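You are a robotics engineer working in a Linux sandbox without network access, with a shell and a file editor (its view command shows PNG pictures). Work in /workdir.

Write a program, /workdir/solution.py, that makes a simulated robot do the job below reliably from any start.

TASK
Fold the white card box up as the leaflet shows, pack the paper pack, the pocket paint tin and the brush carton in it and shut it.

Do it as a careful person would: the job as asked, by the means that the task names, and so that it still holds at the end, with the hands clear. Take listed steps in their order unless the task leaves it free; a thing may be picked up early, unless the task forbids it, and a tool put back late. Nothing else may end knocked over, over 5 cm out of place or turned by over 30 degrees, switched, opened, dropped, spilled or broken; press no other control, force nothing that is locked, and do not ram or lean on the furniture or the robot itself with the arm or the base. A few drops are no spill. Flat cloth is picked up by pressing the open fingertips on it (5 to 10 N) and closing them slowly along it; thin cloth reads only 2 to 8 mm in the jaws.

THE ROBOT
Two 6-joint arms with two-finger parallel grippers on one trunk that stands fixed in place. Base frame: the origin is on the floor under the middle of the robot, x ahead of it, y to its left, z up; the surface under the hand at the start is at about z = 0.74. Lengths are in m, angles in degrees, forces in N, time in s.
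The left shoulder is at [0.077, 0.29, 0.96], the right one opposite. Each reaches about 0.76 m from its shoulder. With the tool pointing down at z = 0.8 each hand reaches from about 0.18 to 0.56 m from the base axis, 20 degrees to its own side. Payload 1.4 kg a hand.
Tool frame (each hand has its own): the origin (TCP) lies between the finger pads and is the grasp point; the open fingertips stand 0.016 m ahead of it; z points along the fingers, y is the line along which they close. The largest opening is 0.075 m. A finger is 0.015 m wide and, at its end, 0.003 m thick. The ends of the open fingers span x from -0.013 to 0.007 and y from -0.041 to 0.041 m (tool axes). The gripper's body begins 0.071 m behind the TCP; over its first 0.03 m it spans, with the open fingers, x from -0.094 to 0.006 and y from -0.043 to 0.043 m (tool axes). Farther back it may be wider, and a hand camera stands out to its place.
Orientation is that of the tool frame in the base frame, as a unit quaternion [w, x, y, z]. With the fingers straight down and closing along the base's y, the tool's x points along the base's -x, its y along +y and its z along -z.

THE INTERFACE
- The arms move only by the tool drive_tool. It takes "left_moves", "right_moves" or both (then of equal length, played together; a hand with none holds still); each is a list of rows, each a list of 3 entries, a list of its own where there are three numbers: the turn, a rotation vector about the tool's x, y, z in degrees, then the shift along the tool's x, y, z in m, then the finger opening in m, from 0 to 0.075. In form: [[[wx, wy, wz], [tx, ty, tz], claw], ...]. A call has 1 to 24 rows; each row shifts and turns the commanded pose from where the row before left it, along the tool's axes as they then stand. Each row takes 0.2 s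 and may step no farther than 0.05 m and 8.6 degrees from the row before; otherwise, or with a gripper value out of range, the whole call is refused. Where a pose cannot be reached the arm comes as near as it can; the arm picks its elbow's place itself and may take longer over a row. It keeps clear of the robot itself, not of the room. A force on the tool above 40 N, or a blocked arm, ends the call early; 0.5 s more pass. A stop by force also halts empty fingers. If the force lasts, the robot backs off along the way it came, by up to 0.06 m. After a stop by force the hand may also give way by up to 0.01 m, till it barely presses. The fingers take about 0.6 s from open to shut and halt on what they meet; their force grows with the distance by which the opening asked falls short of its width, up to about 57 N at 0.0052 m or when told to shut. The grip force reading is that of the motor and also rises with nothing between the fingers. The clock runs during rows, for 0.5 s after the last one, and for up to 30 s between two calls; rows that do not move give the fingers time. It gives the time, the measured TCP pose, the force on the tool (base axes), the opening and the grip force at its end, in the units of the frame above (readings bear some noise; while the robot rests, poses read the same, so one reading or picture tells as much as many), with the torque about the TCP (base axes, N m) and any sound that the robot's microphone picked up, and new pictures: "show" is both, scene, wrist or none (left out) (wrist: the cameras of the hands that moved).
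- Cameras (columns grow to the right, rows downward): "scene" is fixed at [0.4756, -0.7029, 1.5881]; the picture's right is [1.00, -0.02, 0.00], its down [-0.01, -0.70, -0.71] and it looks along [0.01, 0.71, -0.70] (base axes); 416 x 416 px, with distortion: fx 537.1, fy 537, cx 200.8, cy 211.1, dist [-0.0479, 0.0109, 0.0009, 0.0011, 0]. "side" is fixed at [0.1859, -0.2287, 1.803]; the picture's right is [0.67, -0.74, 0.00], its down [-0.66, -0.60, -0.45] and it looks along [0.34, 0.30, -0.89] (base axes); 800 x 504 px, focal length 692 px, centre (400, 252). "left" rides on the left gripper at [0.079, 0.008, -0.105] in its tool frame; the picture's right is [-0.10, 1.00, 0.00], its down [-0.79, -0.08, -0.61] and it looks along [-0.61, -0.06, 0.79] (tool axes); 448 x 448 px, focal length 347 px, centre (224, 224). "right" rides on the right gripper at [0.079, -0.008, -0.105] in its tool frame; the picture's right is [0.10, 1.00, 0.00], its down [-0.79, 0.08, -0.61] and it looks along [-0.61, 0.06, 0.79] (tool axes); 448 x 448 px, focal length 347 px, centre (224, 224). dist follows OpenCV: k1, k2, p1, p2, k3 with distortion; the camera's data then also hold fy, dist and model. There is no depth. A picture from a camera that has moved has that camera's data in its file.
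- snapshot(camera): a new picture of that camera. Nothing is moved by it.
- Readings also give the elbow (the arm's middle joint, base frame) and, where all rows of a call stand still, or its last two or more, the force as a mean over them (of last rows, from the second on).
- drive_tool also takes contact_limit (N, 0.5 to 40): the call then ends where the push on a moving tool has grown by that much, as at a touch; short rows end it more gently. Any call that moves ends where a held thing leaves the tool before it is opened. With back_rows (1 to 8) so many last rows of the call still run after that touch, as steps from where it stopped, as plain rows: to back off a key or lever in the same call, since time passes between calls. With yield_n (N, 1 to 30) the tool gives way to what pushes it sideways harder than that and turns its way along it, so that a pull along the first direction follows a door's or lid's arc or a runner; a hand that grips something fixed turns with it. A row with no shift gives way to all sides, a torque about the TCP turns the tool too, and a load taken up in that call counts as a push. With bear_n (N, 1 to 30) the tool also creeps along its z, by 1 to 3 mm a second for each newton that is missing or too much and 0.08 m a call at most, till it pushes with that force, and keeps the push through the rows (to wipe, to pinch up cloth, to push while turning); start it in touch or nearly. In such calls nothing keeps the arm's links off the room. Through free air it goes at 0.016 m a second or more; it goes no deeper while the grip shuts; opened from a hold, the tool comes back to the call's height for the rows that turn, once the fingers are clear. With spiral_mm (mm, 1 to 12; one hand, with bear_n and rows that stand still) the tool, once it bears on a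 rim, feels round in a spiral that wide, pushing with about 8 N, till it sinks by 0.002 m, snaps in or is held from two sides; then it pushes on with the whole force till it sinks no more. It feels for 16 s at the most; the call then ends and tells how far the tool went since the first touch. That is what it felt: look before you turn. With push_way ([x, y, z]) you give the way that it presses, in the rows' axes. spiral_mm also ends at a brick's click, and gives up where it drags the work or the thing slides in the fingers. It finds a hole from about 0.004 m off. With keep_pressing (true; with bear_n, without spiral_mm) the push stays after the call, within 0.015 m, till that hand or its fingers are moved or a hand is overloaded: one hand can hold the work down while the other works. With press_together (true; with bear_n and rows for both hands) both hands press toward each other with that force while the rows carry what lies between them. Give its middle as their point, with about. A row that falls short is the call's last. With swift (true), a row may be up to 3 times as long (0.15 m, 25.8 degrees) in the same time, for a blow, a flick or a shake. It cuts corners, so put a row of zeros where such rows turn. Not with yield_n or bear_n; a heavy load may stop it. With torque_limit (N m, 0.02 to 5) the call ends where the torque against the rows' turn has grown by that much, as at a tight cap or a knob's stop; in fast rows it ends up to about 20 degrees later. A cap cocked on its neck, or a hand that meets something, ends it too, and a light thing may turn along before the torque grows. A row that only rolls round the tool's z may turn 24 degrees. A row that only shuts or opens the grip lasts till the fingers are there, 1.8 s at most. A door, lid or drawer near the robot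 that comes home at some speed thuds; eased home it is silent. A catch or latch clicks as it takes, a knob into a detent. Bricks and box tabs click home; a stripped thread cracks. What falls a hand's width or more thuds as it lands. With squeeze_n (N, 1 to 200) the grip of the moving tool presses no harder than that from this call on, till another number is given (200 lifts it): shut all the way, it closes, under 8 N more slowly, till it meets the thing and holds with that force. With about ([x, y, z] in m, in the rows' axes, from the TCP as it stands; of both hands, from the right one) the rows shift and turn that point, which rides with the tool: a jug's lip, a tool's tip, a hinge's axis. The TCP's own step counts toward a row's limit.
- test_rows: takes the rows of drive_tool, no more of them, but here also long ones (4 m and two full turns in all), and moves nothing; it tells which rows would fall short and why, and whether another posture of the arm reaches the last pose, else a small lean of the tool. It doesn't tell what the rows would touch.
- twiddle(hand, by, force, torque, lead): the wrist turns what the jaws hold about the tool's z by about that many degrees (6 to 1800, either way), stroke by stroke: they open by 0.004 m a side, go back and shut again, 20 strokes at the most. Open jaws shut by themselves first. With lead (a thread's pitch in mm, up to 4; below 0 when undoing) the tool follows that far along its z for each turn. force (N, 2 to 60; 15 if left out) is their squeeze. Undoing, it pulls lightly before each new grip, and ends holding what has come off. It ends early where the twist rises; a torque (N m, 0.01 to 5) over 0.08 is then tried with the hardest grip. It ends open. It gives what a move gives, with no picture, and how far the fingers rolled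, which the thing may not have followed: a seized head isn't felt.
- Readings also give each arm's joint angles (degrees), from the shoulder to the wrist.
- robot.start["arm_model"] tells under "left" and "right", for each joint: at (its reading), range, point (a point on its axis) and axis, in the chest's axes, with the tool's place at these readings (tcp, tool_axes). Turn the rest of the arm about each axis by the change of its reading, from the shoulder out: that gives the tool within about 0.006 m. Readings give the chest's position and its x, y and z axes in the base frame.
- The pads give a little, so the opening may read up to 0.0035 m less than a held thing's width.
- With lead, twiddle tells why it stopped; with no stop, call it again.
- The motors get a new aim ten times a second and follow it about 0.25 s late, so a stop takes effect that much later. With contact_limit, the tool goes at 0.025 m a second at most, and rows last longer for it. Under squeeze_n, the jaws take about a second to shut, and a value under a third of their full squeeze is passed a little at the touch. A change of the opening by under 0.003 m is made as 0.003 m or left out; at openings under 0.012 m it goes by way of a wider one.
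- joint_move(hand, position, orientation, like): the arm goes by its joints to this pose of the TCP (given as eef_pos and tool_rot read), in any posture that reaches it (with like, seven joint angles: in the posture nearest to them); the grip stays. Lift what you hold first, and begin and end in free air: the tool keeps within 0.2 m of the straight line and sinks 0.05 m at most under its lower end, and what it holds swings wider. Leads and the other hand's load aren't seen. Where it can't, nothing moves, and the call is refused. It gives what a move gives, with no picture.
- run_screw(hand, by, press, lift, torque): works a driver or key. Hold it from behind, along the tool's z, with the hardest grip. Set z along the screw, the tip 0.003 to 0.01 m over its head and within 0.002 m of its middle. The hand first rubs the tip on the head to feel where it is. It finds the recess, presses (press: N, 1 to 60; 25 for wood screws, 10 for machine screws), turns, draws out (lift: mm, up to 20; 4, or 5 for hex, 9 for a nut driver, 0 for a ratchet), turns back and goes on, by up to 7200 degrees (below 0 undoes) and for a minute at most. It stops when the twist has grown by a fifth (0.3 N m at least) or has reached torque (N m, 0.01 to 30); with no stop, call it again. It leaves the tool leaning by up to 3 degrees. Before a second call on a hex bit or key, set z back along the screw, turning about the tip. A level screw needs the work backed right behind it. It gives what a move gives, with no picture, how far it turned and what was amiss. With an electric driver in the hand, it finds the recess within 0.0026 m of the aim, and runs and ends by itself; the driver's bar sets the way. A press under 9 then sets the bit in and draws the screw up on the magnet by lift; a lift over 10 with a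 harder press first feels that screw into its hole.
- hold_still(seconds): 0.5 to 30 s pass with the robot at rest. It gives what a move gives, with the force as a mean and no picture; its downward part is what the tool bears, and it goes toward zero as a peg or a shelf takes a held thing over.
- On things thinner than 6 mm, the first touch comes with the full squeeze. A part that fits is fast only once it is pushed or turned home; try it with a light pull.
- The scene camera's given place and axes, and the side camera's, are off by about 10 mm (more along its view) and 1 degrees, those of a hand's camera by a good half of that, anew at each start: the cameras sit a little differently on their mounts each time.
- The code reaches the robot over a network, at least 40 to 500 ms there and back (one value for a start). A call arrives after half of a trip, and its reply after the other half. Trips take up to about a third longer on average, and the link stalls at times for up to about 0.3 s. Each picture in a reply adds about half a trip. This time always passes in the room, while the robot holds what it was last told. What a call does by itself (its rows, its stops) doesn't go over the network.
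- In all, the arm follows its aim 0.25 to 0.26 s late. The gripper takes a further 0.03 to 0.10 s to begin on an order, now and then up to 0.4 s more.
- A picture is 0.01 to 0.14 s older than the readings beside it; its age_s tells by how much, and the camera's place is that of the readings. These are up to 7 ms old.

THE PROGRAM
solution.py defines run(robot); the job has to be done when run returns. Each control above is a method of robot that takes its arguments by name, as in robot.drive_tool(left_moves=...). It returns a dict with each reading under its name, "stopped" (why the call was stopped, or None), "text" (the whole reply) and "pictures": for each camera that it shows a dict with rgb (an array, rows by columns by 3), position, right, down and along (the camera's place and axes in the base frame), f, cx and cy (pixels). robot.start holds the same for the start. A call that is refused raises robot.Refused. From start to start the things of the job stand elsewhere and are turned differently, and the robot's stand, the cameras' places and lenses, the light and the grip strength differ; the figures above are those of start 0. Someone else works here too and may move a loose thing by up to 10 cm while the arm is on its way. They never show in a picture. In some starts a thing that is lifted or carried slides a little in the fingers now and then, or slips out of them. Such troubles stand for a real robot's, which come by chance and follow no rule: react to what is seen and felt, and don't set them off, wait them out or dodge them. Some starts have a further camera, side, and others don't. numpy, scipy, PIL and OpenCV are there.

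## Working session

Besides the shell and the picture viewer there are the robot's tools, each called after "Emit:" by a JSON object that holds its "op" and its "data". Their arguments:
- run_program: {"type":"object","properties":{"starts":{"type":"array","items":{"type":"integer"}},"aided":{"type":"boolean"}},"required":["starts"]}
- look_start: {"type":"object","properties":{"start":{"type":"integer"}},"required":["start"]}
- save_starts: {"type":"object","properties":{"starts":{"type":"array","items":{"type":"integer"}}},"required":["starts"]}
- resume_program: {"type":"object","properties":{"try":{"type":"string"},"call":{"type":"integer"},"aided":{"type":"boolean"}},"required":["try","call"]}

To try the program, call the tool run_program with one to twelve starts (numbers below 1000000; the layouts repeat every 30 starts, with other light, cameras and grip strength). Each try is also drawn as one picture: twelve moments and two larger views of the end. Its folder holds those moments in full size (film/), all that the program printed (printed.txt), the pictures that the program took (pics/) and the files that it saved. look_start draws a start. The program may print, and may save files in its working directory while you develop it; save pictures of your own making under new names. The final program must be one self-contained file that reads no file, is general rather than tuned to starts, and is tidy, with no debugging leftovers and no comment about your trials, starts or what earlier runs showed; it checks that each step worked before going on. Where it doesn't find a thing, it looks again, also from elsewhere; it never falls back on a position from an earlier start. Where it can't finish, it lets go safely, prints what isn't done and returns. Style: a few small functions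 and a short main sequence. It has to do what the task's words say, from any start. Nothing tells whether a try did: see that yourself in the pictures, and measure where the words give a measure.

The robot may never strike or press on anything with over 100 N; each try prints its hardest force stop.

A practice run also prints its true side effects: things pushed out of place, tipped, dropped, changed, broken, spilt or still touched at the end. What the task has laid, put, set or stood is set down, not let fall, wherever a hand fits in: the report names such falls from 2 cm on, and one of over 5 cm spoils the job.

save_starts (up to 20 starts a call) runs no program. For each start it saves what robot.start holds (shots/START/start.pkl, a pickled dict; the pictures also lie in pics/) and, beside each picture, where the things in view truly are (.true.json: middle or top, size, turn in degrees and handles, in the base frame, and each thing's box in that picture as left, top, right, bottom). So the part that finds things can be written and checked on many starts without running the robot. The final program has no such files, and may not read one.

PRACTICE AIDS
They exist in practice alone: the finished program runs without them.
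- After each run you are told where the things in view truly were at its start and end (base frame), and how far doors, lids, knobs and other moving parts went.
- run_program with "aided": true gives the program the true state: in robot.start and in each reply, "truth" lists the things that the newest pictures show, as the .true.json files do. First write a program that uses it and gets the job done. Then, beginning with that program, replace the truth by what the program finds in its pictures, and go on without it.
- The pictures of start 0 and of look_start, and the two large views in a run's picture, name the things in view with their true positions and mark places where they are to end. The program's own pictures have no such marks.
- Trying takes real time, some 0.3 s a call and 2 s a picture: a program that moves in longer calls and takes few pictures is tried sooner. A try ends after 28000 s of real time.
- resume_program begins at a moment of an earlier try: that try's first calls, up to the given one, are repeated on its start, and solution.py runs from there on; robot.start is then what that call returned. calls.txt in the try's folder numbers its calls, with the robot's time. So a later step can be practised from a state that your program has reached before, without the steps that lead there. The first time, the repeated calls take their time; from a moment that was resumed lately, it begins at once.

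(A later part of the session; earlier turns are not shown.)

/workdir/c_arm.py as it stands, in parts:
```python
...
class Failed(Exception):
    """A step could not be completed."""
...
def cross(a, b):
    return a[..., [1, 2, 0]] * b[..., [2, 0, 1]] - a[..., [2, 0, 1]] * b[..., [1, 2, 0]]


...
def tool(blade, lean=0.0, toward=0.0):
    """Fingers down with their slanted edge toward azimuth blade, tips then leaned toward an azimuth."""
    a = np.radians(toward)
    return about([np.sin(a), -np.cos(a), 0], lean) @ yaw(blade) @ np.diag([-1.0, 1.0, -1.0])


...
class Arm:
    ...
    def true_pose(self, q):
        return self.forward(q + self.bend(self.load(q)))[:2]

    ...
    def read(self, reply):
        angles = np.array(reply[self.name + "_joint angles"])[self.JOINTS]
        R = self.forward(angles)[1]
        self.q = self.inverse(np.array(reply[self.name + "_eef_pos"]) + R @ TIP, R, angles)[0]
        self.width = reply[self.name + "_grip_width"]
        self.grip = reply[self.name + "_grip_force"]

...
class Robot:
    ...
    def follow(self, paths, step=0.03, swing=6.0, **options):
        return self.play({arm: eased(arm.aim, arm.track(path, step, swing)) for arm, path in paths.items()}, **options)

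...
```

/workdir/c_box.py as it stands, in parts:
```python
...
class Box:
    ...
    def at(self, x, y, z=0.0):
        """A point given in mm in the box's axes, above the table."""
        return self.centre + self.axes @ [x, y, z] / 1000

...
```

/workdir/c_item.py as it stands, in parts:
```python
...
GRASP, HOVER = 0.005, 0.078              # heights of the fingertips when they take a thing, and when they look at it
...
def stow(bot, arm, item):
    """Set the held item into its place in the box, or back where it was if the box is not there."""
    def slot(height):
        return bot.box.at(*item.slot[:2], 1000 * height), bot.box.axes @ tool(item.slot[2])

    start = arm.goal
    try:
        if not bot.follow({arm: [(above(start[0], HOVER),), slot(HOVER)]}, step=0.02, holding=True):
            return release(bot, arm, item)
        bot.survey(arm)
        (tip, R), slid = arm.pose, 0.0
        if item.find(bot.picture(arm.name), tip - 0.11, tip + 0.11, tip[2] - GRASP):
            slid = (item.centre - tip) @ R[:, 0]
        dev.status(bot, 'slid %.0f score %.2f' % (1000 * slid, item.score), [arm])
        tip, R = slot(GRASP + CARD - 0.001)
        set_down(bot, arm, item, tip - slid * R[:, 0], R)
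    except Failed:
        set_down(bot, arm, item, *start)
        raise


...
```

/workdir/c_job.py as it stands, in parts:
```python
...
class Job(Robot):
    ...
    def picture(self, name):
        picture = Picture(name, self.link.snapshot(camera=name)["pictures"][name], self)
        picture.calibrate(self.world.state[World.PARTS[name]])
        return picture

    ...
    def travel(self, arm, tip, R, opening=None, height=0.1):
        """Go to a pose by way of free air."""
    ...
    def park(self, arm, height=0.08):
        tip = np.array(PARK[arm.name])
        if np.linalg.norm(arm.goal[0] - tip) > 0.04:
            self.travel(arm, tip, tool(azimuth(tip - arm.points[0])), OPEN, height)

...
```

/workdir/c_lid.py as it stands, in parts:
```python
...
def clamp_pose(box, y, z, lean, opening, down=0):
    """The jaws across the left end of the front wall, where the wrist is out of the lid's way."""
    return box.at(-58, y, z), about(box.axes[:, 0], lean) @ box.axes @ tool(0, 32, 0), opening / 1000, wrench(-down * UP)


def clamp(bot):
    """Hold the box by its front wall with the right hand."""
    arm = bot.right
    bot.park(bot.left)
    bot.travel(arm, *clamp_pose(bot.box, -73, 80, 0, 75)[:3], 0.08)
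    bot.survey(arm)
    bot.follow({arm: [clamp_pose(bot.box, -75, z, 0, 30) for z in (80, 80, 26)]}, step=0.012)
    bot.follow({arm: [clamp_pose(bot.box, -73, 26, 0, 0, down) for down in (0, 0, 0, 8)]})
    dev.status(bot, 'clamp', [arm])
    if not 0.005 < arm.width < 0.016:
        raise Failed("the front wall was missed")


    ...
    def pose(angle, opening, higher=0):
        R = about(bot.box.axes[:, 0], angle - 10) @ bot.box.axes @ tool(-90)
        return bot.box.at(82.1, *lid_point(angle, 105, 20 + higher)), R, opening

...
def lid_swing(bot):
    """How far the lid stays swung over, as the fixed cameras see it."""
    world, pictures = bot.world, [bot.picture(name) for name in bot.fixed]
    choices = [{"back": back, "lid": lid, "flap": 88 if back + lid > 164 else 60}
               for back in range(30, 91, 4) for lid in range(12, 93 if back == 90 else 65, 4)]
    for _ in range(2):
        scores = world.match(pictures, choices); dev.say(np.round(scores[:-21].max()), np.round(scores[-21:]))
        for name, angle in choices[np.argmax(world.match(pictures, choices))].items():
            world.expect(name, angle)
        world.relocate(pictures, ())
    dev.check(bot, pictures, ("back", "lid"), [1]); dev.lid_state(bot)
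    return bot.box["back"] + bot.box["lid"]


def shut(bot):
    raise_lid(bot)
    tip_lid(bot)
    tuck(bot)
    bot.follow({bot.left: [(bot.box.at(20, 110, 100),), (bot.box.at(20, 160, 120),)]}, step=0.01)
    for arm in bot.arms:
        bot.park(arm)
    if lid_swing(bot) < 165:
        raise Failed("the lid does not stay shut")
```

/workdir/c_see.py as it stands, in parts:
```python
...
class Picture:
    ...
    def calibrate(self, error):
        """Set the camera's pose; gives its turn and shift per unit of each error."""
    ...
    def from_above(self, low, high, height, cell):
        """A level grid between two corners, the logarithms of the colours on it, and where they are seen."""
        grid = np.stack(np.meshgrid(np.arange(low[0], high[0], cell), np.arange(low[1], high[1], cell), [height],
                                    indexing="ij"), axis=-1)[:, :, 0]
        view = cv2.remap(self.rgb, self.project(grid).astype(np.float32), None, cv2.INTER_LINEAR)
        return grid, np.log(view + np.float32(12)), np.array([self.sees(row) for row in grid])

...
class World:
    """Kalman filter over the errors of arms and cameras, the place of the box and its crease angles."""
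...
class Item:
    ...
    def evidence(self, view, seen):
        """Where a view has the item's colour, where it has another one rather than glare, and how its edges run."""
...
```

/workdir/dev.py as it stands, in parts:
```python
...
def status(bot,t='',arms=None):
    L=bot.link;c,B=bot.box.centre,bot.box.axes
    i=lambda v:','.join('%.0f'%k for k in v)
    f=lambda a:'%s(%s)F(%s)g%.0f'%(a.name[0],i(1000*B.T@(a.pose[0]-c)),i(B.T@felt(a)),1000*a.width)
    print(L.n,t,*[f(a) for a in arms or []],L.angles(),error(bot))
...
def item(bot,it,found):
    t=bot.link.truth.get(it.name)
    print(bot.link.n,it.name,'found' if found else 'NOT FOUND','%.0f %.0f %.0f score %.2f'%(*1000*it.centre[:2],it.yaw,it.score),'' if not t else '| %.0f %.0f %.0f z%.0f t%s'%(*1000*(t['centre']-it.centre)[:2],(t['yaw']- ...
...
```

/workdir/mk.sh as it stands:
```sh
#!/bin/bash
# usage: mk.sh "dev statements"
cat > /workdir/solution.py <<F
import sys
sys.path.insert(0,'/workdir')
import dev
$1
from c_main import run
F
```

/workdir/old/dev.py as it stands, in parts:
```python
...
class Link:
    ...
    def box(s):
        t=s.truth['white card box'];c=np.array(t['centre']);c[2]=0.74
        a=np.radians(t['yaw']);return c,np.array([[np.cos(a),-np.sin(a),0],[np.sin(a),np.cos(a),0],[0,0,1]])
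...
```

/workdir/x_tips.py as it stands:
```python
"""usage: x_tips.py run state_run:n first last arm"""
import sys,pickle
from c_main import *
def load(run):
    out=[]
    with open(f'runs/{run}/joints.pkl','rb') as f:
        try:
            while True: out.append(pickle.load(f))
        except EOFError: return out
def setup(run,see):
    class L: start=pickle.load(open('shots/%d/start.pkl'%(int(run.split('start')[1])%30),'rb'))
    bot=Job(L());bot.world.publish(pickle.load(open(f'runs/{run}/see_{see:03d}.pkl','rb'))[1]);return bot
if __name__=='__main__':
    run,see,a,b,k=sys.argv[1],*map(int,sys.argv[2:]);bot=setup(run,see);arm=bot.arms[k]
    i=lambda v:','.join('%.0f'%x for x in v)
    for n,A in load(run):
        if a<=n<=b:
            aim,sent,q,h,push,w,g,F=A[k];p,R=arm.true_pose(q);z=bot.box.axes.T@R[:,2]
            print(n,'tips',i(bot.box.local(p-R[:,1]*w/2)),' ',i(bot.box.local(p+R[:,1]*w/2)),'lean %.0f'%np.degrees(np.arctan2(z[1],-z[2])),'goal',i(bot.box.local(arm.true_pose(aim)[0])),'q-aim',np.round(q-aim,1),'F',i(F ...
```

```bash
cd /workdir && for r in 36 54; do grep -A34 "== shut" runs/112_start$r/log.txt | grep -A18 notch | grep -v "saved\|\[" | cut -c1-130; done; for r in 42 53; do sed -n '/== pack the paper/,/== shut/p' runs/112_start$r/log.txt | grep -B1 -A3 slid | cut -c1-110; done
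```

```text
599 notch l(17,53,56)F(1,-0,-1)g60 r(9,-122,119)F(-0,1,-1)g0 top=82 back=90 lid=62 flap=58 | 15 -10 -2 t0
      back 90 lid 62 flap 58 LW 88 RW 88
   lid 154.0 1.6125839
602 push l(16,53,54)F(0,-0,-1)g60 r(8,-79,91)F(3,6,-4)g0 lid=64 flap=70 | 15 -10 -2 t0
603 push l(16,52,53)F(-0,-0,0)g60 r(7,-74,83)F(2,7,-4)g0 flap=83 | 15 -10 -2 t0
604 push l(16,52,53)F(-0,-1,-0)g60 r(6,-63,79)F(2,6,-2)g0 back=85 lid=72 flap=96 | 15 -10 -2 t0
605 push l(16,52,53)F(-0,-1,-0)g60 r(8,-61,75)F(1,7,-3)g0 flap=102 | 15 -10 -2 t0
606 down l(14,49,44)F(-0,-1,-9)g57 r(1,-57,67)F(0,2,-0)g0 back=90 lid=91 flap=89 | 14 -8 -2 t0
      back 90 lid 91 flap 89 LW? 88 RW 88
608 pressed l(13,52,43)F(0,2,-15)g57 r(10,-120,97)F(-2,-4,3)g0 lid=94 flap=86 | 14 -8 -2 t0
614 see back 74/88 lid 20/94 at 405 150 -0  | 12 -2 -2 t0
      back 88 lid 94 flap? 85 LW 88 RW? 88
Trouble: the lid does not stay shut
624 clamp r(-51,-67,43)F(1,1,-12)g9 flap=83 | 19 1 -1 t0
--
634 notch l(14,54,49)F(0,1,3)g60 r(3,-130,100)F(-0,2,1)g9  | 68 -55 3 t47
      back 88 lid 95 flap 83 LW 88 RW? 88
   lid 161.0 0.06456661
Trouble: the flap is not to be seen
651 notch l(14,56,54)F(1,-1,-1)g60 r(12,-120,120)F(-1,1,0)g0 back=90 lid=62 top=84 flap=58 | 17 -14 -1 t0
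      back 90 lid 62 flap 58 LW 89 RW 90
   lid 153.5 1.3476429
654 push l(14,56,53)F(1,-1,-1)g60 r(8,-78,90)F(2,4,-3)g0 flap=72 | 17 -14 -1 t0
655 push l(13,55,53)F(0,-1,-1)g60 r(7,-71,83)F(2,7,-4)g0 lid=66 flap=85 | 17 -14 -1 t0
656 push l(12,54,52)F(0,-1,-0)g60 r(6,-62,80)F(2,6,-2)g0 back=85 lid=73 flap=94 RB=89 | 17 -14 -1 t0
657 push l(12,54,52)F(0,-2,-0)g60 r(7,-60,75)F(2,7,-2)g0 flap=100 | 17 -14 -1 t0
658 down l(11,52,41)F(-1,-1,-9)g57 r(2,-54,70)F(-0,1,1)g0 LB=92 back=90 lid=93 flap=87 RB=92 | 16 -13 -0 t0
      back 90 lid 93 flap 87 LW? 89 RW 90
660 pressed l(10,55,41)F(1,-0,-20)g57 r(13,-120,99)F(-2,-3,3)g0 R=90 | 16 -13 -0 t0
666 see back 89/88 lid 92/95 at 404 152 1  | 15 -12 -2 t0
      back 88 lid 95 flap? 85 LW 89 RW? 90
The box is folded, packed and shut.
510 see at 407 195 -1  | 12 1 0 t0
511 slid 18 score 0.91 l(-25,31,75)F(0,0,1)g55  | 12 1 0 t0
513 set down l(-7,34,7)F(0,1,-6)g55  | 12 1 0 t0
517 paper pack found 405 230 177 score 1.85 | 13 0 1 z11 t0
== pack the paint tin t=945 real=1095 saved at 517
--
536 see at 407 196 -1 [0.6 0.8] | 12 -0 0 t0
537 slid 0 score 0.58 l(-23,-29,74)F(1,1,1)g45  | 12 -0 0 t0
539 set down l(-24,-27,7)F(0,0,-6)g45  | 12 -0 0 t0
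543 paint tin found 388 169 0 score 1.44 | 13 -0 -1 z12 t0
== pack the brush carton t=1000 real=1141 saved at 543
--
562 see at 407 197 -2 [0.6 0.8] | 12 -1 1 t0
563 slid 0 score 0.56 l(51,3,76)F(1,1,-3)g23  | 12 -1 1 t0
565 set down l(51,5,21)F(3,2,-12)g23  | 12 -1 1 t0
569 brush carton found 474 194 87 score 1.04 | 8 4 1 z15 t90
571 brush carton found 464 194 90 score 1.10 | 18 4 -2 z15 t90
477 see at 397 187 -3  | -8 6 0 t0
478 slid 8 score 1.20 l(-25,31,76)F(1,0,1)g55  | -8 6 0 t0
480 set down l(-19,35,14)F(-0,0,-8)g55  | -8 6 0 t0
484 paper pack found 378 221 177 score 1.79 | -8 8 -1 z11 t0
== pack the paint tin t=954 real=1080 saved at 484
--
503 see at 398 186 -3 [0.6 0.7] | -9 7 0 t0
504 slid 0 score 0.62 l(-25,-27,78)F(1,0,1)g45  | -9 7 0 t0
506 set down l(-27,-25,10)F(-0,0,-6)g45  | -9 7 0 t0
510 paint tin found 377 164 177 score 1.53 | -8 5 0 z12 t0
== pack the brush carton t=1012 real=1129 saved at 510
--
551 see at 397 187 -3  | -8 6 0 t0
552 slid 0 score 0.62 l(51,8,77)F(0,0,0)g16  | -8 6 0 t0
554 set down l(47,4,15)F(1,0,-5)g16  | -8 6 0 t0
558 brush carton found 446 188 87 score 1.14 | -10 12 -1 z15 t90
== shut the box t=1118 real=1210 saved at 558
```

```bash
cd /workdir && sed -n '/== pack the brush/,/== shut/p' runs/112_start53/log.txt | cut -c1-100; grep -h -B6 -A3 "slid [^0]" runs/1[01]*/log.txt | grep -E "slid" | cut -c1-30 | tr '\n' ';'; python3 - <<'E'
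import pickle,cv2,numpy as np
ims=[cv2.imread(f'runs/112_start36/see_614_{n}.jpg') for n in('side','scene')]
cv2.imwrite('v.png',np.hstack([ims[0],cv2.resize(ims[1],(504,504))]))
E
```

```text
== pack the brush carton t=1012 real=1129 saved at 510
513 brush carton found 554 -118 102 score 1.66 | -1 4 0 z8 t0
515 on item r(167,-302,-5)F(0,1,-5)g0  | -9 7 0 t0
515 towed r(167,-302,-5)F(0,1,-5)g0  | -9 7 0 t0
519 brush carton found 627 -154 102 score 1.30 | -2 14 -2 z8 t0
522 brush carton found 627 -150 102 score 1.65 | -2 10 -2 z8 t0
524 on item r(250,-325,9)F(1,1,-8)g0  | -9 7 0 t0
525 towed r(108,-341,-4)F(-1,1,-4)g0  | -9 7 0 t0
529 brush carton found 539 -151 99 score 1.12 | -1 6 -2 z12 t90
531 brush carton found 547 -157 96 score 1.03 | -9 12 1 z12 t90
533 brush carton found 545 -155 96 score 0.98 | -7 10 1 z12 t90
   floor -2.9
536 picked gf11 r(165,-333,5)F(0,1,3)g16  | -9 7 0 t0
538 set down r(11,-166,7)F(1,1,-7)g16  | -9 7 0 t0
543 brush carton found 409 18 0 score 1.34 | -11 6 0 z12 t90
545 brush carton found 411 22 0 score 1.32 | -13 2 0 z12 t90
   floor 2.8
548 picked gf14 l(24,-162,13)F(1,0,5)g16  | -9 7 0 t0
551 see at 397 187 -3  | -8 6 0 t0
552 slid 0 score 0.62 l(51,8,77)F(0,0,0)g16  | -8 6 0 t0
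554 set down l(47,4,15)F(1,0,-5)g16  | -8 6 0 t0
558 brush carton found 446 188 87 score 1.14 | -10 12 -1 z15 t90
== shut the box t=1118 real=1210 saved at 558
502 slid -4 score 1.05 l(-24,3;566 slid -2 score 0.77 l(47,5,;516 slid -2 score 1.08 l(-26,2;574 slid 2 score 0.82 l(46,5,7;510 slid -4 score 1.02 l(-23,3;547 slid -4 score 1.12 l(-24,3;514 slid -2 score 0.89 l(-22,3;511 slid 18 score 0.91 l(-25,3;494 slid 4 score 1.09 l(-20,30;572 slid -4 score 1.04 l(-26,3;628 slid -2 score 0.76 l(49,5,;547 slid 4 score 1.10 l(-25,33;540 slid 8 score 1.13 l(-23,30;478 slid 8 score 1.20 l(-25,31;550 slid -8 score 0.98 l(-25,3;
```

View /workdir/v.png

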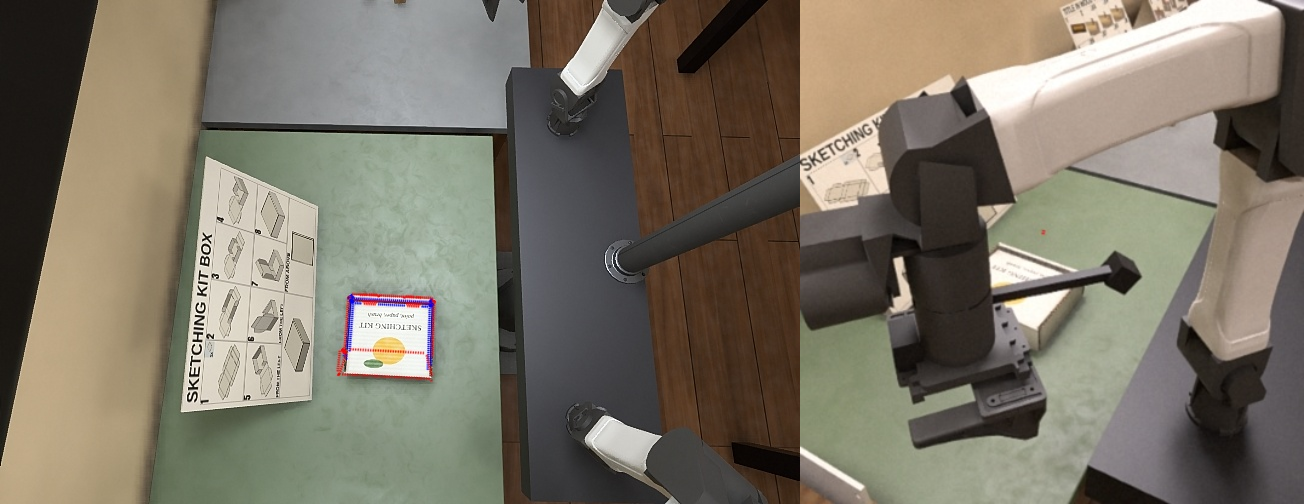

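```bash
cd /workdir && cat c_see.py
```

```text
from c_box import *

# ---------------------------------------------------------------- pictures

APEX = np.array([[0.004, -0.0392, 0.0], [0.004, 0.0392, 0.0]])    # corners of the open fingers, from TIP


class Picture:
    """One picture with its camera; the camera's pose follows the calibration."""

    def __init__(self, name, data, robot):
        self.name, self.rgb = name, np.asarray(data["rgb"])
        self.focal = np.array([data["f"], data.get("fy", data["f"])])
        self.middle = np.array([data["cx"], data["cy"]]) - 0.5
        self.dist = np.zeros(5) if data.get("dist") is None else np.array(data["dist"], float)
        self.given = squared([data["right"], data["down"], data["along"]]), np.array(data["position"], float)
        self.axes, self.position = self.given
        self.arm = getattr(robot, name, None)
        self.limbs = np.concatenate([arm.limbs() for arm in robot.arms if arm is not self.arm])
        logs = np.log(cv2.GaussianBlur(self.rgb.astype(np.float32), (0, 0), 0.6) + 12)
        self.white = logs.mean(2) - 1.5 * np.maximum(0, cv2.blur(logs[..., 1] - logs[..., 0], (2, 2)))
        self.hidden = np.zeros(self.white.shape, bool)
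        if self.arm:
            self.q, self.load = self.arm.q, self.arm.load(self.arm.q)
            tip, R = self.arm.forward(self.q)[:2]
            self.given = self.given[0] @ R, R.T @ (self.given[1] - tip)
            self.hidden = self.gripper()

    def gripper(self):
        """Pixels that the hand's own gripper covers: a wedge below each fingertip, and the lowest rows."""
        self.axes, self.position = self.mount(self.arm.error[-6:])
        (rows, columns), share = np.indices(self.white.shape), self.arm.width / OPEN
        hidden = rows > 360
        for side, (column, row) in zip((-1, 1), self.project(APEX * [1, share, 1])):
            out, below = side * (columns - column), rows - row + 12
            hidden |= (below > 0) & (out > -13 - 0.08 * below) & (out < 11 + (0.6 + 0.45 * share) * below)
        return hidden

    def mount(self, error):
        """The camera's axes and place with their errors (a turn in degrees and a shift in mm, in its own axes)."""
        axes, position = self.given
        return turn(np.radians(error[:3])).T @ axes, position + axes.T @ error[3:] / 1000

    def calibrate(self, error):
        """Set the camera's pose; gives its turn and shift per unit of each error."""
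        axes, position = self.mount(error[-6:])
        spins, shifts = np.zeros((0, 3)), np.zeros((0, 3))
        if self.arm:
            tip, R, points, joints = self.arm.forward(self.q + self.arm.bend(self.load, error))
            axes, position = axes @ R.T, tip + R @ position
            rates = np.radians(np.r_[np.eye(6), np.eye(6), np.eye(6)[1:4] * self.load[:, None]])
            spins, shifts = rates @ joints, rates @ cross(joints, position - points)
        self.axes, self.position = axes, position
        return np.r_[spins, np.radians(axes), np.zeros((3, 3))], np.r_[shifts, np.zeros((3, 3)), axes / 1000]

    def project(self, points):
        local = (points - self.position) @ self.axes.T
        flat = np.clip(local[..., :2] / np.maximum(local[..., 2:], 0.01), -2, 2)
        (k1, k2, p1, p2, k3), x, y = self.dist, flat[..., 0], flat[..., 1]
        r2 = x * x + y * y
        flat = flat * (1 + r2 * (k1 + r2 * (k2 + r2 * k3)))[..., None] + np.stack(
            [2 * p1 * x * y + p2 * (r2 + 2 * x * x), p1 * (r2 + 2 * y * y) + 2 * p2 * x * y], axis=-1)
        return flat * self.focal + self.middle

    def slopes(self, points):
        """Pixels per metre that the points move."""
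        return np.stack([self.project(points + 1e-4 * e) - self.project(points - 1e-4 * e)
                         for e in np.eye(3)], axis=-1) / 2e-4

    def sees(self, points):
        """Which points lie in the picture and behind no arm."""
        pixels = np.rint(self.project(points)).astype(int)
        rays = points - self.position
        depth = np.linalg.norm(rays, axis=1)
        seen = np.all((pixels > 3) & (pixels < np.array(self.white.shape[::-1]) - 4), axis=1)
        seen &= rays @ self.axes[2] > 0.6 * depth
        seen[seen] = ~self.hidden[pixels[seen, 1], pixels[seen, 0]]
        balls = self.limbs[:, :3] - self.position
        along = (rays / depth[:, None]) @ balls.T
        blocked = (np.sum(balls ** 2, axis=1) - along ** 2 < self.limbs[:, 3] ** 2) & (along > 0)
        return seen & ~np.any(blocked & (along < depth[:, None] + 0.02), axis=1)

    def from_above(self, low, high, height, cell):
        """A level grid between two corners, the logarithms of the colours on it, and where they are seen."""
        grid = np.stack(np.meshgrid(np.arange(low[0], high[0], cell), np.arange(low[1], high[1], cell), [height],
                                    indexing="ij"), axis=-1)[:, :, 0]
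        view = cv2.remap(self.rgb, self.project(grid).astype(np.float32), None, cv2.INTER_LINEAR)
        return grid, np.log(view + np.float32(12)), np.array([self.sees(row) for row in grid])

    def gradient(self, blur):
        """Directions of the picture's edges, of unit length where they are distinct."""
        smooth = cv2.GaussianBlur(self.white, (0, 0), blur)
        slope = np.dstack([cv2.Sobel(smooth, -1, 1, 0), cv2.Sobel(smooth, -1, 0, 1)]) / 8
        size = np.linalg.norm(slope, axis=2, keepdims=True)
        return slope / np.maximum(size, 0.1 / blur) * ~self.hidden[..., None]

    def normals(self, points, along):
        """Pixels of edge points, and the edges' outward normals there."""
        pixels = self.project(points)
        tangent = self.project(points + 1e-4 * along) - pixels
        return pixels, tangent[:, ::-1] * [-1, 1] / np.linalg.norm(tangent, axis=1, keepdims=True)

    def nearest_edges(self, pixels, normals, free, reach):
        """How far along its normal each point has an edge, and whether it has one."""
        steps = np.arange(-reach - 1.5, reach + 1.6, 0.5)
        values = 0
        for side in (-1.2, 0, 1.2):
            spots = (pixels + side * normals[:, ::-1] * [1, -1])[:, None] + steps[:, None] * normals[:, None]
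            values = values + map_coordinates(self.white, [spots[..., 1], spots[..., 0]], order=1, mode="nearest") / 3
        values = np.exp(values)
        drop = (values[:, :-4] - values[:, 4:]) / values.max(1, keepdims=True)
        drop, steps = np.where(free[:, None], drop, np.abs(drop)), steps[2:-2]
        peaks = (drop[:, 1:-1] >= drop[:, :-2]) & (drop[:, 1:-1] > drop[:, 2:])
        best = np.argmax(peaks * np.minimum(drop[:, 1:-1], 0.3 + 0.1 * drop[:, 1:-1])
                         * np.exp(-0.5 * (steps[1:-1] / reach) ** 2), axis=1)
        rows = np.arange(len(best))
        a, b, c = drop[rows, best], drop[rows, best + 1], drop[rows, best + 2]
        offsets = steps[best + 1] + 0.25 * (a - c) / np.minimum(a - 2 * b + c, -1e-9)
        return offsets, peaks[rows, best] & (b > 0.05)


def lookup(image, pixels):
    size = np.array(image.shape[1::-1])
    cells = np.clip(np.rint(pixels).astype(int), 0, size - 1)
    return image[cells[..., 1], cells[..., 0]] * np.all((pixels >= 0) & (pixels < size), axis=-1)[..., None]


def fingertips(pictures):
    """Pixels of the two open fingertips, from pictures with changing backgrounds."""
    value = np.max([cv2.blur(picture.rgb.max(2), (2, 2), anchor=(0, 0)) for picture in pictures], axis=0).astype(float)
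    tips = []
    for first in (80, 260):
        window = value[135:265, first:first + 115]
        dark = np.percentile(window[-20:], 5)
        level = dark + 0.45 * (np.percentile(window[:70], 30) - dark)
        _, labels = cv2.connectedComponents((window < level).astype(np.uint8))
        rows, columns = np.nonzero(labels == np.bincount(labels[-1], labels[-1] > 0).argmax())
        tips.append([first + 0.5 + columns[rows < rows.min() + 4].mean(), 135 + np.sort(rows)[2]])
    return np.array(tips)


# ---------------------------------------------------------------- estimation

class World:
    """Kalman filter over the errors of arms and cameras, the place of the box and its crease angles."""

    PARTS = {"left": slice(0, 21), "right": slice(21, 42), "scene": slice(42, 48), "side": slice(48, 54)}
    PLACE, ANGLES = slice(54, 57), slice(57, 57 + len(NAMES))

    def __init__(self, robot):
        self.robot = robot
        fixed = [0.8, 0.8, 0.8, 8, 8, 15]
        spread = np.r_[Arm.SPREAD, Arm.SPREAD, fixed, fixed, 30, 30, 5, np.full(len(NAMES), 0.01)]
        self.state, self.cover = np.zeros(len(spread)), np.diag(spread ** 2)
        self.publish(self.state)

    def publish(self, state):
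        self.state = state
        self.box = Box(state[self.PLACE], state[self.ANGLES])
        for arm in self.robot.arms:
            arm.error = state[self.PARTS[arm.name]]

    def reset(self, indices, values, spread):
        """Forget what is known about some numbers of the state."""
        indices, state = np.arange(len(self.state))[indices], self.state.copy()
        self.cover[indices, :] = self.cover[:, indices] = 0
        self.cover[indices, indices], state[indices] = np.square(spread), values
        self.publish(state)

    def loosen(self, distance, degrees):
        """The box may have slid, and its folds may have shifted."""
        spread = np.zeros(len(self.state))
        spread[self.PLACE], spread[self.ANGLES] = (distance, distance, degrees), 1.5 * (self.box.angles > 8)
        self.cover = self.cover + np.diag(spread ** 2)

    def expect(self, name, angle, spread=4.0):
        self.reset([self.ANGLES.start + NAMES.index(name)], angle, spread)

    def linearise(self, picture, state, unsure=()):
        """Visible edge points of the box in a picture, and how their pixels change with the state."""
        box, part = Box(state[self.PLACE], state[self.ANGLES]), self.PARTS[picture.name]
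        spins, shifts = picture.calibrate(state[part])
        points, along, owners, free = box.edges(picture, unsure)
        motion = np.zeros((len(points), len(state), 3))
        motion[:, part] = -shifts - cross(spins[None], (points - picture.position)[:, None])
        motion[:, self.ANGLES] = np.radians(cross(box.hinges[None], points[:, None] - box.pivots))
        motion[:, self.ANGLES] *= BLANK.carries.T[owners][..., None]
        motion[:, self.PLACE] = np.eye(3) / 1000
        motion[:, self.PLACE.stop - 1] = motion[:, self.ANGLES.start]
        depth = np.linalg.norm(points - picture.position, axis=1)
        noise = np.hypot(1.8, 0.0012 * picture.focal[0] / depth) * np.where(free, 1.0, 1.5)
        return (*picture.normals(points, along), free, noise, picture.slopes(points) @ motion.transpose(0, 2, 1))

    def search(self, picture, unsure):
        """The state that fits best on a coarse grid over the three least certain directions."""
        pixels, normals, free, _, J = (part[::2] for part in self.linearise(picture, self.state, unsure))
        root = np.linalg.cholesky(self.cover)
        _, sizes, ways = np.linalg.svd(J.reshape(-1, len(root)) @ root / np.sqrt(len(pixels)), full_matrices=False)
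        if sizes[0] < 2:
            return self.state
        pitch = max(2.0, np.prod(sizes[:3]) ** (1 / 3) / 3.5)
        grid = np.stack(np.meshgrid(*[np.arange(-int(3 * size / pitch), int(3 * size / pitch) + 1) * pitch / size
                                      for size in sizes[:3]]), axis=-1).reshape(-1, 3)
        grid = grid[np.sum(grid ** 2, axis=1) < 10]
        moves = root @ ways[:3].T
        match = -np.sum(lookup(picture.gradient(0.7 * pitch), pixels + np.einsum("nik,gk->gni", J @ moves, grid))
                        * normals, axis=-1)
        score = np.where(free, match * np.abs(match), 0.4 * match ** 2).sum(1) - 0.5 * np.sum(grid ** 2, axis=1)
        return self.state + moves @ grid[np.argmax(score)]

    def observe(self, picture, unsure=()):
        """Fit the box's edges to a picture; gives the share of its outline that was found."""
        if picture.arm:
            first = self.PARTS[picture.name].start
            self.reset(slice(first + 6, first + 12), 0.0, Arm.SPREAD[6:12])
        if len(self.linearise(picture, self.state, unsure)[0]) < 25:
            return 0.0
        state, known = self.search(picture, unsure), np.linalg.inv(self.cover)
        for reach in (12, 8, 6, 4, 3, 2.5):
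            reach *= 1.0 if picture.arm else 0.6
            pixels, normals, free, noise, J = self.linearise(picture, state, unsure)
            offsets, found = picture.nearest_edges(pixels, normals, free, reach)
            J, step = np.einsum("ni,nik->nk", normals, J), np.zeros(len(state))
            for _ in range(4):
                misses = np.where(found, offsets, 99) - J @ step
                weights = found / (noise * (1 + (misses / (0.3 * reach + 0.3)) ** 2)) ** 2
                total = known + J.T @ (J * weights[:, None])
                step = np.linalg.solve(total, J.T @ (weights * offsets * found) + known @ (self.state - state))
            state = state + step
        share = np.sum(free & (np.abs(misses) < 1.5)) / max(np.sum(free), 15)
        surprise = (state - self.state) @ known @ (state - self.state)
        if share > 0.4 and surprise < 80:
            self.cover = np.linalg.inv(total)
            self.cover = (self.cover + self.cover.T) / 2
            self.publish(state)
            return share
        return 0.0

    def relocate(self, pictures, unsure):
        """Fit the box's place, searching farther afield until the pictures agree with it."""
        state, cover, fits = self.state, self.cover, []
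        for (*slid, turned), order in itertools.product(((7, 1.5, 0), (20, 5, 0), (45, 10, 0), (45, 8, 25), (45, 8, -25)), (1, -1)):
            self.cover = cover.copy()
            self.publish(state + turned * (np.arange(len(state)) == self.PLACE.stop - 1))
            self.loosen(*slid)
            shares = [self.observe(picture, unsure) for picture in pictures[::order]][::order]
            score = self.match(pictures, [{}], unsure)[0] + 10 * shares[0] if any(shares) else -np.inf
            fits.append((score, -len(fits), self.state, self.cover, shares))
            if max(fits)[4][0] > (0.75 if len(fits) < 6 else 0.55) and min(max(fits)[4]) > 0.45:
                break
        _, _, state, self.cover, shares = max(fits)
        self.publish(state)
        return shares

    def match(self, pictures, choices, unsure=()):
        """How well the pictures agree with each choice of crease angles."""
        scores = np.zeros(len(choices))
        for picture in pictures:
            picture.calibrate(self.state[self.PARTS[picture.name]])
            gradient = picture.gradient(2.2 if picture.arm else 1.2)
            for k, choice in enumerate(choices):
                box = Box(self.state[self.PLACE], [choice.get(name, self.box[name]) for name in NAMES])
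                points, along, _, free = box.edges(picture, unsure)
                if len(points):
                    pixels, normals = picture.normals(points, along)
                    fit = -np.sum(lookup(gradient, pixels) * normals, axis=1)
                    scores[k] += np.where(free, np.maximum(fit, 0) ** 2 - 0.4, 0.6 * (fit ** 2 - 0.12)).sum()
        return scores

    def doubtful(self):
        return [name for name, variance in zip(NAMES, np.diag(self.cover)[self.ANGLES]) if variance > 120]

    def scan(self, pictures, name, unsure=()):
        """Find the angle of a crease, trusting the pictures more than what was expected."""
        index, angles = self.ANGLES.start + NAMES.index(name), np.r_[0:54:3, 54:122:1.5]
        surprise = (angles - self.state[index]) ** 2 / (self.cover[index, index] + 1)
        scores = self.match(pictures, [{name: angle} for angle in angles], unsure) - 4 * np.log1p(surprise / 4)
        self.expect(name, angles[np.argmax(scores)], 3.0)

    def observe_fingertips(self, pictures):
        """Tie a hand's camera to its fingertips."""
        picture, seen = pictures[0], fingertips(pictures)
        last = self.PARTS[picture.name].stop

        def pixels(error):
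            picture.axes, picture.position = picture.mount(error)
            return picture.project(APEX).ravel()

        error = self.state[last - 6:last]
        H = np.zeros((4, len(self.state)))
        H[:, last - 6:last] = np.array([(pixels(error + 0.01 * e) - pixels(error)) / 0.01 for e in np.eye(6)]).T
        gain = self.cover @ H.T @ np.linalg.inv(H @ self.cover @ H.T + 0.5 * np.eye(4))
        self.cover = self.cover - gain @ H @ self.cover
        self.publish(self.state + gain @ (seen.ravel() - pixels(error)))

    def find_blank(self, pictures):
        """Look for the flat blank all over the table."""
        cell, half = 0.004, 82
        grid = np.stack(np.meshgrid(np.arange(-0.1, 1.0, cell), np.arange(-0.55, 0.8, cell), [TABLE + CARD],
                                    indexing="ij"), axis=-1)[:, :, 0]
        slopes = []
        for picture in pictures:
            picture.calibrate(self.state[self.PARTS[picture.name]])
            view = cv2.remap(picture.white, picture.project(grid).astype(np.float32), None, cv2.INTER_LINEAR)
            view = cv2.GaussianBlur(view, (0, 0), 1.3)
            slope = np.dstack([cv2.Sobel(view, -1, 0, 1), cv2.Sobel(view, -1, 1, 0)]) / 8
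            slope /= np.maximum(np.linalg.norm(slope, axis=2, keepdims=True), 0.06)
            slopes.append(slope * picture.sees(grid.reshape(-1, 3)).reshape(grid.shape[:2])[..., None])
        outer = BLANK.panel_at(BLANK.points + 0.006 * BLANK.normals) < 0
        best = (-np.inf,)
        for angle in range(-180, 180, 3):
            cells = np.rint(BLANK.points[outer] @ yaw(angle)[:2].T / cell).astype(int) + half
            pattern = np.zeros((2 * half + 1, 2 * half + 1, 2), np.float32)
            np.add.at(pattern, tuple(cells.T), -BLANK.normals[outer] @ yaw(angle)[:2].T)
            scores = [cv2.matchTemplate(slope, pattern, cv2.TM_CCORR) for slope in slopes]
            score = sum(0.2 * s + 0.8 * cv2.dilate(s, np.ones((7, 7))) for s in scores)
            i, j = np.unravel_index(score.argmax(), score.shape)
            best = max(best, (score[i, j], *1000 * grid[i + half, j + half, :2], angle))
        self.reset(self.PLACE, best[1:], [20, 20, 3])
        return sum(self.observe(picture) for picture in pictures) > 0


def table_edge(pictures):
    """How far ahead of the robot the green table begins."""
    greens = []
    for picture in pictures:
        grid, view, seen = picture.from_above((0.25, -0.15), (0.42, 0.6), TABLE, 0.004)
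        greens.append(np.percentile((view @ [-1.5, 2, -0.5]) * seen, 90, axis=1))
    green = np.max([green / max(green.max(), 0.1) for green in greens], axis=0)
    return grid[np.argmax(green > 0.55), 0, 0]


class Item:
    """One of the coloured blocks that go into the box."""

    def __init__(self, name, size, hues, slot):
        self.name, self.size, self.hues, self.slot = name, np.array(size) / 1000, hues, slot
        self.centre, self.yaw = None, 0.0

    def outline(self):
        """The corners of its footprint, and the points between them."""
        return self.centre + np.array(list(itertools.product((-0.5, 0, 0.5), (-0.5, 0.5), (0,)))) * self.size @ yaw(self.yaw).T

    def evidence(self, view, seen):
        """Where a view has the item's colour, where it has another one rather than glare, and how its edges run."""
        hue, saturation, value = cv2.split(cv2.cvtColor(np.exp(view), cv2.COLOR_RGB2HSV))
        value /= np.percentile(value[seen], 60)
        first, last, pale = self.hues
        own = (hue > first) & (hue < last) & (saturation > pale) & (value > 2 * pale)
        other = ~own & ((saturation > pale + 0.05) | (value < 1.0))
        x, y = [cv2.Sobel(cv2.GaussianBlur(view, (0, 0), 0.9), -1, *order) / 8 for order in ((0, 1), (1, 0))]
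        size = np.maximum((x * x + y * y).sum(2), 0.01)
        layers = np.dstack([own, other, (x * x - y * y).sum(2) / size, (2 * x * y).sum(2) / size])
        return (layers * cv2.erode(seen.astype(np.uint8), None)[..., None]).astype(np.float32)

    def patterns(self, angle, cell):
        """Weights for the evidence: over the item's top, and for all that speaks for it lying there."""
        steps = np.arange(-34, 35) * cell
        beyond = np.abs(np.dstack(np.meshgrid(steps, steps, indexing="ij")) @ yaw(angle)[:2, :2]) - self.size[:2] / 2
        inside, ring, edge = [weights / weights.sum() for weights in (
            beyond.max(2) < 0, np.abs(beyond.max(2) - 0.008) < 0.004, np.maximum(1 - np.abs(beyond.max(2)) / cell, 0))]
        edge = (edge * (1 - 2 * beyond.argmax(2)))[..., None] * sideways(2 * angle)
        return np.float32(inside), np.float32(np.dstack([-0.7 * ring, -inside, edge]))

    def find(self, picture, low=(0.14, -0.45), high=(0.88, 0.55), floor=TABLE):
        """Look for the item between two corners, lying at a height; gives how clearly it is seen, or 0."""
        cell, best = 0.002, (0,)
        grid, view, seen = picture.from_above(low, high, floor + self.size[2], cell)
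        evidence = self.evidence(view, seen) if seen.any() else None
        for angle in range(0, 180, 3) if seen.any() else ():
            inside, pattern = self.patterns(angle, cell)
            score = np.sqrt(np.abs(cv2.matchTemplate(evidence[..., 0], inside, cv2.TM_CCORR)))
            score += cv2.matchTemplate(evidence, pattern, cv2.TM_CCORR)
            i, j = np.unravel_index(score.argmax(), score.shape)
            best = max(best, (score[i, j], angle, *grid[i + 34, j + 34] - self.size[2] / 2 * UP))
        self.score = best[0]  # dev
        if best[0] < 0.75:
            return 0.0
        self.yaw, self.centre = best[1], np.array(best[2:])
        return best[0]
```

```bash
cd /workdir && ls runs/112_start42/pics | grep -v json | sed -n '1,3p'; python3 - <<'E'
import glob,cv2,numpy as np
def pic(run,call):
    L=[l.split() for l in open(f'runs/{run}/calls.txt')];k=sum(1 for l in L if l[0].isdigit() and int(l[0])<=call and l[-1]=='snapshot')
    F=sorted(f for f in glob.glob(f'runs/{run}/pics/*') if not f.endswith('json') and '/000_' not in f);return F[k-1]
fs=[pic('112_start42',511),pic('112_start53',478),pic('112_start53',513)];print(fs)
cv2.imwrite('v.png',np.hstack([cv2.imread(f) for f in fs]))
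E
```

```text
000_left.png
000_right.png
000_scene.png
['runs/112_start42/pics/563_left.png', 'runs/112_start53/pics/510_left.png', 'runs/112_start53/pics/546_right.png']
```

View /workdir/v.png

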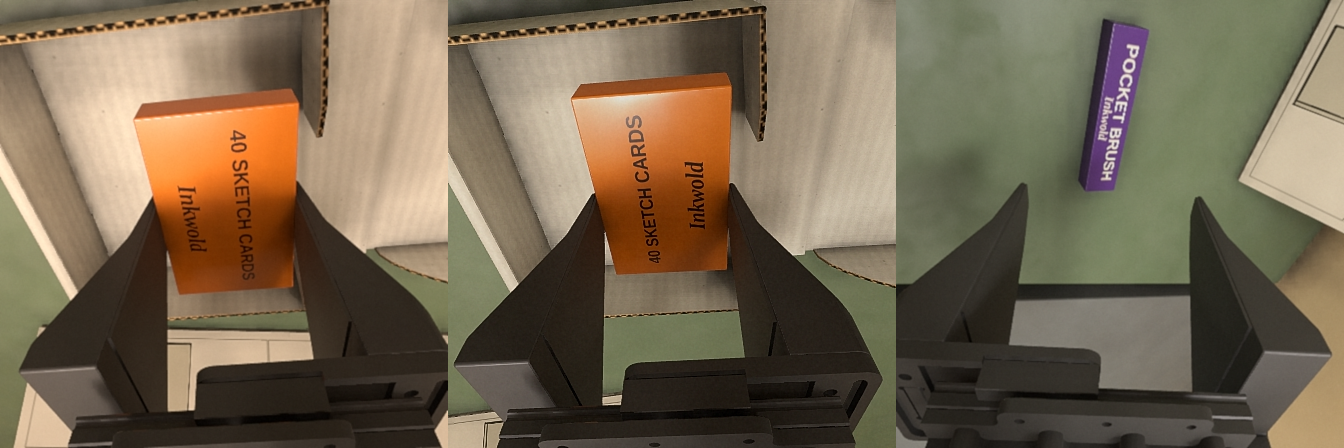

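```bash
cd /workdir && python3 - <<'E'
s=open('c_see.py').read()
s=s.replace('''    def find(self, picture, low=(0.14, -0.45), high=(0.88, 0.55), floor=TABLE):
        """Look for the item between two corners, lying at a height; gives how clearly it is seen, or 0."""
        cell, best = 0.002, (0,)
        grid, view, seen = picture.from_above(low, high, floor + self.size[2], cell)
''','''    def slide(self, picture, tip, along):
        """How far the held item's middle is from the fingertips along the jaws; 0 if its ends are not seen."""
        grid, view, seen = picture.from_above(tip - 0.1, tip + 0.1, tip[2] + self.size[2] - 0.006, 0.002)
        x, y = (grid - tip) @ along, (grid - tip) @ cross(UP, along)
        own = x[(cv2.medianBlur(self.evidence(view, seen)[..., 0], 3) > 0) & (np.abs(y) < self.size[1] / 2)]
        self.ends = (own.min(), own.max()) if len(own) else (0, 0)  # dev
        return (own.min() + own.max()) / 2 if len(own) and abs(np.ptp(own) - self.size[0]) < 0.015 else 0.0

    def find(self, picture, low=(0.14, -0.45), high=(0.88, 0.55)):
        """Look for the item between two corners; gives how clearly it is seen, or 0."""
        cell, best = 0.002, (0,)
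        grid, view, seen = picture.from_above(low, high, TABLE + self.size[2], cell)
''')
open('c_see.py','w').write(s)
E
cat > t_l.py <<'E'
from x_tips import *
import glob,re
for d in sorted(glob.glob('runs/100_*')+glob.glob('runs/109_*')+glob.glob('runs/11*_*')+glob.glob('runs/095_*')):
    run=d[5:];log=open(d+'/log.txt').read();out=[]
    for m in re.finditer(r'(\d+) see at (\d+) .*\n\d+ slid (-?\d+).*\n\d+ set down l\((-?\d+),(-?\d+).*\n(?:.*\n)??\d+ (\w+ \w+) found (\d+) (\d+)',log):
        bot=setup(run,int(m[1]));p=pickle.load(open(f'{d}/see_{int(m[1]):03d}.pkl','rb'))[0][0];it=[i for i in bot.items if i.name==m[6]][0]
        p.calibrate(bot.world.state[World.PARTS['left']]);tip,R=bot.left.true_pose(p.q);e=it.slide(p,tip,R[:,0])
        true=(np.array([int(m[7]),int(m[8]),0])/1000-bot.box.at(int(m[4]),int(m[5])))[:2]@R[:2,0]
        out.append('%s t%.0f new%.0f(%.0f,%.0f)'%(m[6][:3],1000*true,1000*e,*1000*np.array(it.ends)))
    if out: print(run[4:],*out)
E
python3 t_l.py
```

```text
start10 pap t-6 new-6(-53,42) pai t4 new0(8,50)
start27 pap t-3 new-4(-51,43) pai t-4 new-3(-50,44) bru t-8 new2(-48,52)
start4 pap t-4 new-3(-50,44) pai t-4 new-2(-48,44) bru t-3 new0(-8,54)
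start7 pap t-2 new-3(-51,45) pai t-0 new-0(-47,46) bru t-2 new0(16,56)
start104 pap t-2 new0(-47,64) pai t-4 new-2(-49,46) bru t-1 new0(-34,56)
start22 pap t-4 new-2(-47,42) pai t-4 new-3(-49,44) bru t-6 new0(-4,50)
start2 pap t-6 new-3(-49,43) pai t-6 new-4(-49,42) bru t-4 new-3(-54,48)
start36 pap t-6 new-1(-47,44) pai t-4 new-1(-46,44) bru t-10 new-5(-56,46)
start42 pap t-4 new0(-66,44) pai t-6 new2(-38,42) bru t-6 new0(-2,54)
start45 pap t-1 new2(-42,46) pai t0 new4(-40,48) bru t-4 new-3(-54,48)
start46 pap t-8 new-6(-53,41) pai t-10 new-5(-53,43) bru t-3 new0(-6,53)
start49 pap t-2 new3(-40,47) pai t-2 new4(-40,48) bru t-4 new0(-18,42)
start51 pap t-1 new7(-36,50) pai t-4 new0(-47,47) bru t-4 new6(-42,54)
start53 pap t2 new8(-36,51) pai t-8 new-3(-49,43) bru t0 new0(16,58)
start54 pap t-8 new-8(-56,40) pai t-11 new-7(-55,41) bru t-10 new0(-2,50)
```

```bash
cd /workdir && python3 - <<'E'
s=open('c_item.py').read()
a=s.index('        (tip, R), slid = arm.pose, 0.0');b=s.index('        tip, R = slot(GRASP')
s=s[:a]+'''        slid = item.slide(bot.picture(arm.name), arm.pose[0], arm.pose[1][:, 0])
        dev.status(bot, 'slid %.0f' % (1000 * slid), [arm])
        slid -= np.clip(slid, -0.005, 0.005)
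'''+s[b:]
open('c_item.py','w').write(s)
s=open('c_lid.py').read()
s=s.replace('''    """How far the lid stays swung over, as the fixed cameras see it."""
    world, pictures = bot.world, [bot.picture(name) for name in bot.fixed]
''','''    """How far the lid stays swung over, as seen from in front of the box."""
    bot.travel(bot.right, bot.box.at(-45, -125, 150), bot.box.axes @ tool(70, 25, 70), OPEN, 0.15)
    world, pictures = bot.world, [bot.picture(name) for name in ("right", *bot.fixed)]
''')
s=s.replace('''    for arm in bot.arms:
        bot.park(arm)
    if lid_swing(bot) < 165:
        raise Failed("the lid does not stay shut")
''','''    bot.park(bot.left)
    if lid_swing(bot) < 165:
        raise Failed("the lid does not stay shut")
    bot.park(bot.right)
''')
s=s.replace('''    bot.follow({arm: [clamp_pose(bot.box, -73, 26, 0, 0, down) for down in (0, 0, 0, 8)]})
''','''    if arm.pose[0][2] < TABLE + 0.038:
        bot.follow({arm: [clamp_pose(bot.box, -73, 26, 0, 0, down) for down in (0, 0, 0, 8)]})
''')
open('c_lid.py','w').write(s)
E
grep -h " clamp r" runs/11*/log.txt | sed -E 's/.*r\(([^)]*)\).*/\1/' | tr '\n' ' '; ./mk.sh "dev.RESUME=('112_start36',574);dev.SPOIL=['tuck']"
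```

```text
-60,-75,23 -62,-72,22 -60,-74,24 -61,-75,24 -51,-67,43 -61,-73,23 -62,-74,24 -59,-75,24 -61,-73,22 -61,-76,22 -63,-74,23 -59,-75,23 -60,-74,23 -60,-73,25 -64,-74,25 -60,-74,25 -59,-73,27 -61,-73,24 -58,-75,25 
```

Emit:
{"op": "resume_program", "data": {"try": "112_start36", "call": 574, "aided": true}}

```text
start 36: the program ran to its end; ended at 1338 s after 72 calls; force stops 0; side effects: none; picture: runs/113_start36/film.png
truly, at the start (base frame, m): white card box middle [0.404, 0.084, 0.741], turned 2.0 degrees; paper pack middle [0.381, -0.217, 0.748], turned 167.0 degrees; white card box inside top [0.404, 0.086, 0.743], turned 2.0 degrees; pocket paint tin middle [0.246, -0.172, 0.749], turned -12.0 degrees; brush carton middle [0.505, -0.221, 0.748], turned 44.0 degrees; white card box left front ear middle [0.297, -0.023, 0.741], turned to -0.0 degrees (shut 90.0, open 0.0); white card box inner wall middle [0.41, -0.074, 0.741], turned to -0.0 degrees (shut 90.0, open 0.0); white card box left side middle [0.292, 0.079, 0.741], turned to 0.0 degrees (shut 90.0, open 0.0); white card box wall top middle [0.409, -0.046, 0.741], turned to -0.0 degrees (shut 90.0, open 0.0); white card box left back ear middle [0.288, 0.18, 0.741], turned to 0.0 degrees (shut 90.0, open 0.0); white card box front wall middle [0.408, -0.018, 0.741], turned to -0.0 degrees (shut 90.0, open 0.0); white card box back wall middle [0.4, 0.186, 0.741], turned to -0.0 degrees (shut 90.0, open 0.0); white card box left lid wing middle [0.294, 0.281, 0.741], turned to 0.0 degrees (shut 90.0, open 0.0); white card box right front ear middle [0.519, -0.014, 0.741], turned to -0.0 degrees (shut 90.0, open 0.0); white card box lid middle [0.395, 0.282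, 0.741], turned to 0.0 degrees (shut 90.0, open 0.0); white card box right side middle [0.515, 0.089, 0.741], turned to 0.0 degrees (shut 90.0, open 0.0)
truly, at the end (base frame, m): white card box middle [0.417, 0.143, 0.741], turned -2.0 degrees; paper pack middle [0.394, 0.176, 0.751], turned 178.0 degrees; white card box inside top [0.417, 0.145, 0.743], turned -2.0 degrees; pocket paint tin middle [0.398, 0.114, 0.752], turned -2.0 degrees; brush carton middle [0.469, 0.138, 0.751], turned -92.0 degrees; white page block middle [0.434, 0.566, 0.801], turned 0.0 degrees; blue divider middle [0.44, 0.611, 0.801], turned 0.0 degrees; slotted block middle [0.434, 0.61, 0.753], turned -90.0 degrees; white card box left back ear middle [0.361, 0.218, 0.767], turned to 90.5 degrees (shut 90.0, open 0.0); white card box back wall middle [0.42, 0.22, 0.767], turned to 88.2 degrees (shut 90.0, open 0.0); white card box left lid wing middle [0.335, 0.15, 0.769], turned to 88.5 degrees (shut 90.0, open 0.0); white card box left side middle [0.331, 0.146, 0.767], turned to 89.7 degrees (shut 90.0, open 0.0); white card box right back ear middle [0.478, 0.215, 0.767], turned to 89.5 degrees (shut 90.0, open 0.0); white card box lid middle [0.418, 0.15, 0.788], turned to 94.5 degrees (shut 90.0, open 0.0)
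truly, parts that move: white card box left front ear turns from 90 (shut) to 0 (open) degrees: -0 at the start, -1.5 to 154.3 on the way, 89.8 at the end; white card box inner wall turns from 90 (shut) to 0 (open) degrees: -0 at the start, -0 to 122.2 on the way, 98.9 at the end; white card box left side turns from 90 (shut) to 0 (open) degrees: 0 at the start, 0 to 135 on the way, 89.7 at the end; white card box wall top turns from 90 (shut) to 0 (open) degrees: -0 at the start, -0.1 to 86.3 on the way, 80.1 at the end; white card box left back ear turns from 90 (shut) to 0 (open) degrees: 0 at the start, -1.5 to 160.3 on the way, 90.5 at the end; white card box front wall turns from 90 (shut) to 0 (open) degrees: -0 at the start, -1.4 to 91.1 on the way, 89.5 at the end; white card box back wall turns from 90 (shut) to 0 (open) degrees: -0 at the start, -1.4 to 90.5 on the way, 88.2 at the end; white card box left lid wing turns from 90 (shut) to 0 (open) degrees: 0 at the start, 0 to 153.2 on the way, 88.5 at the end
```

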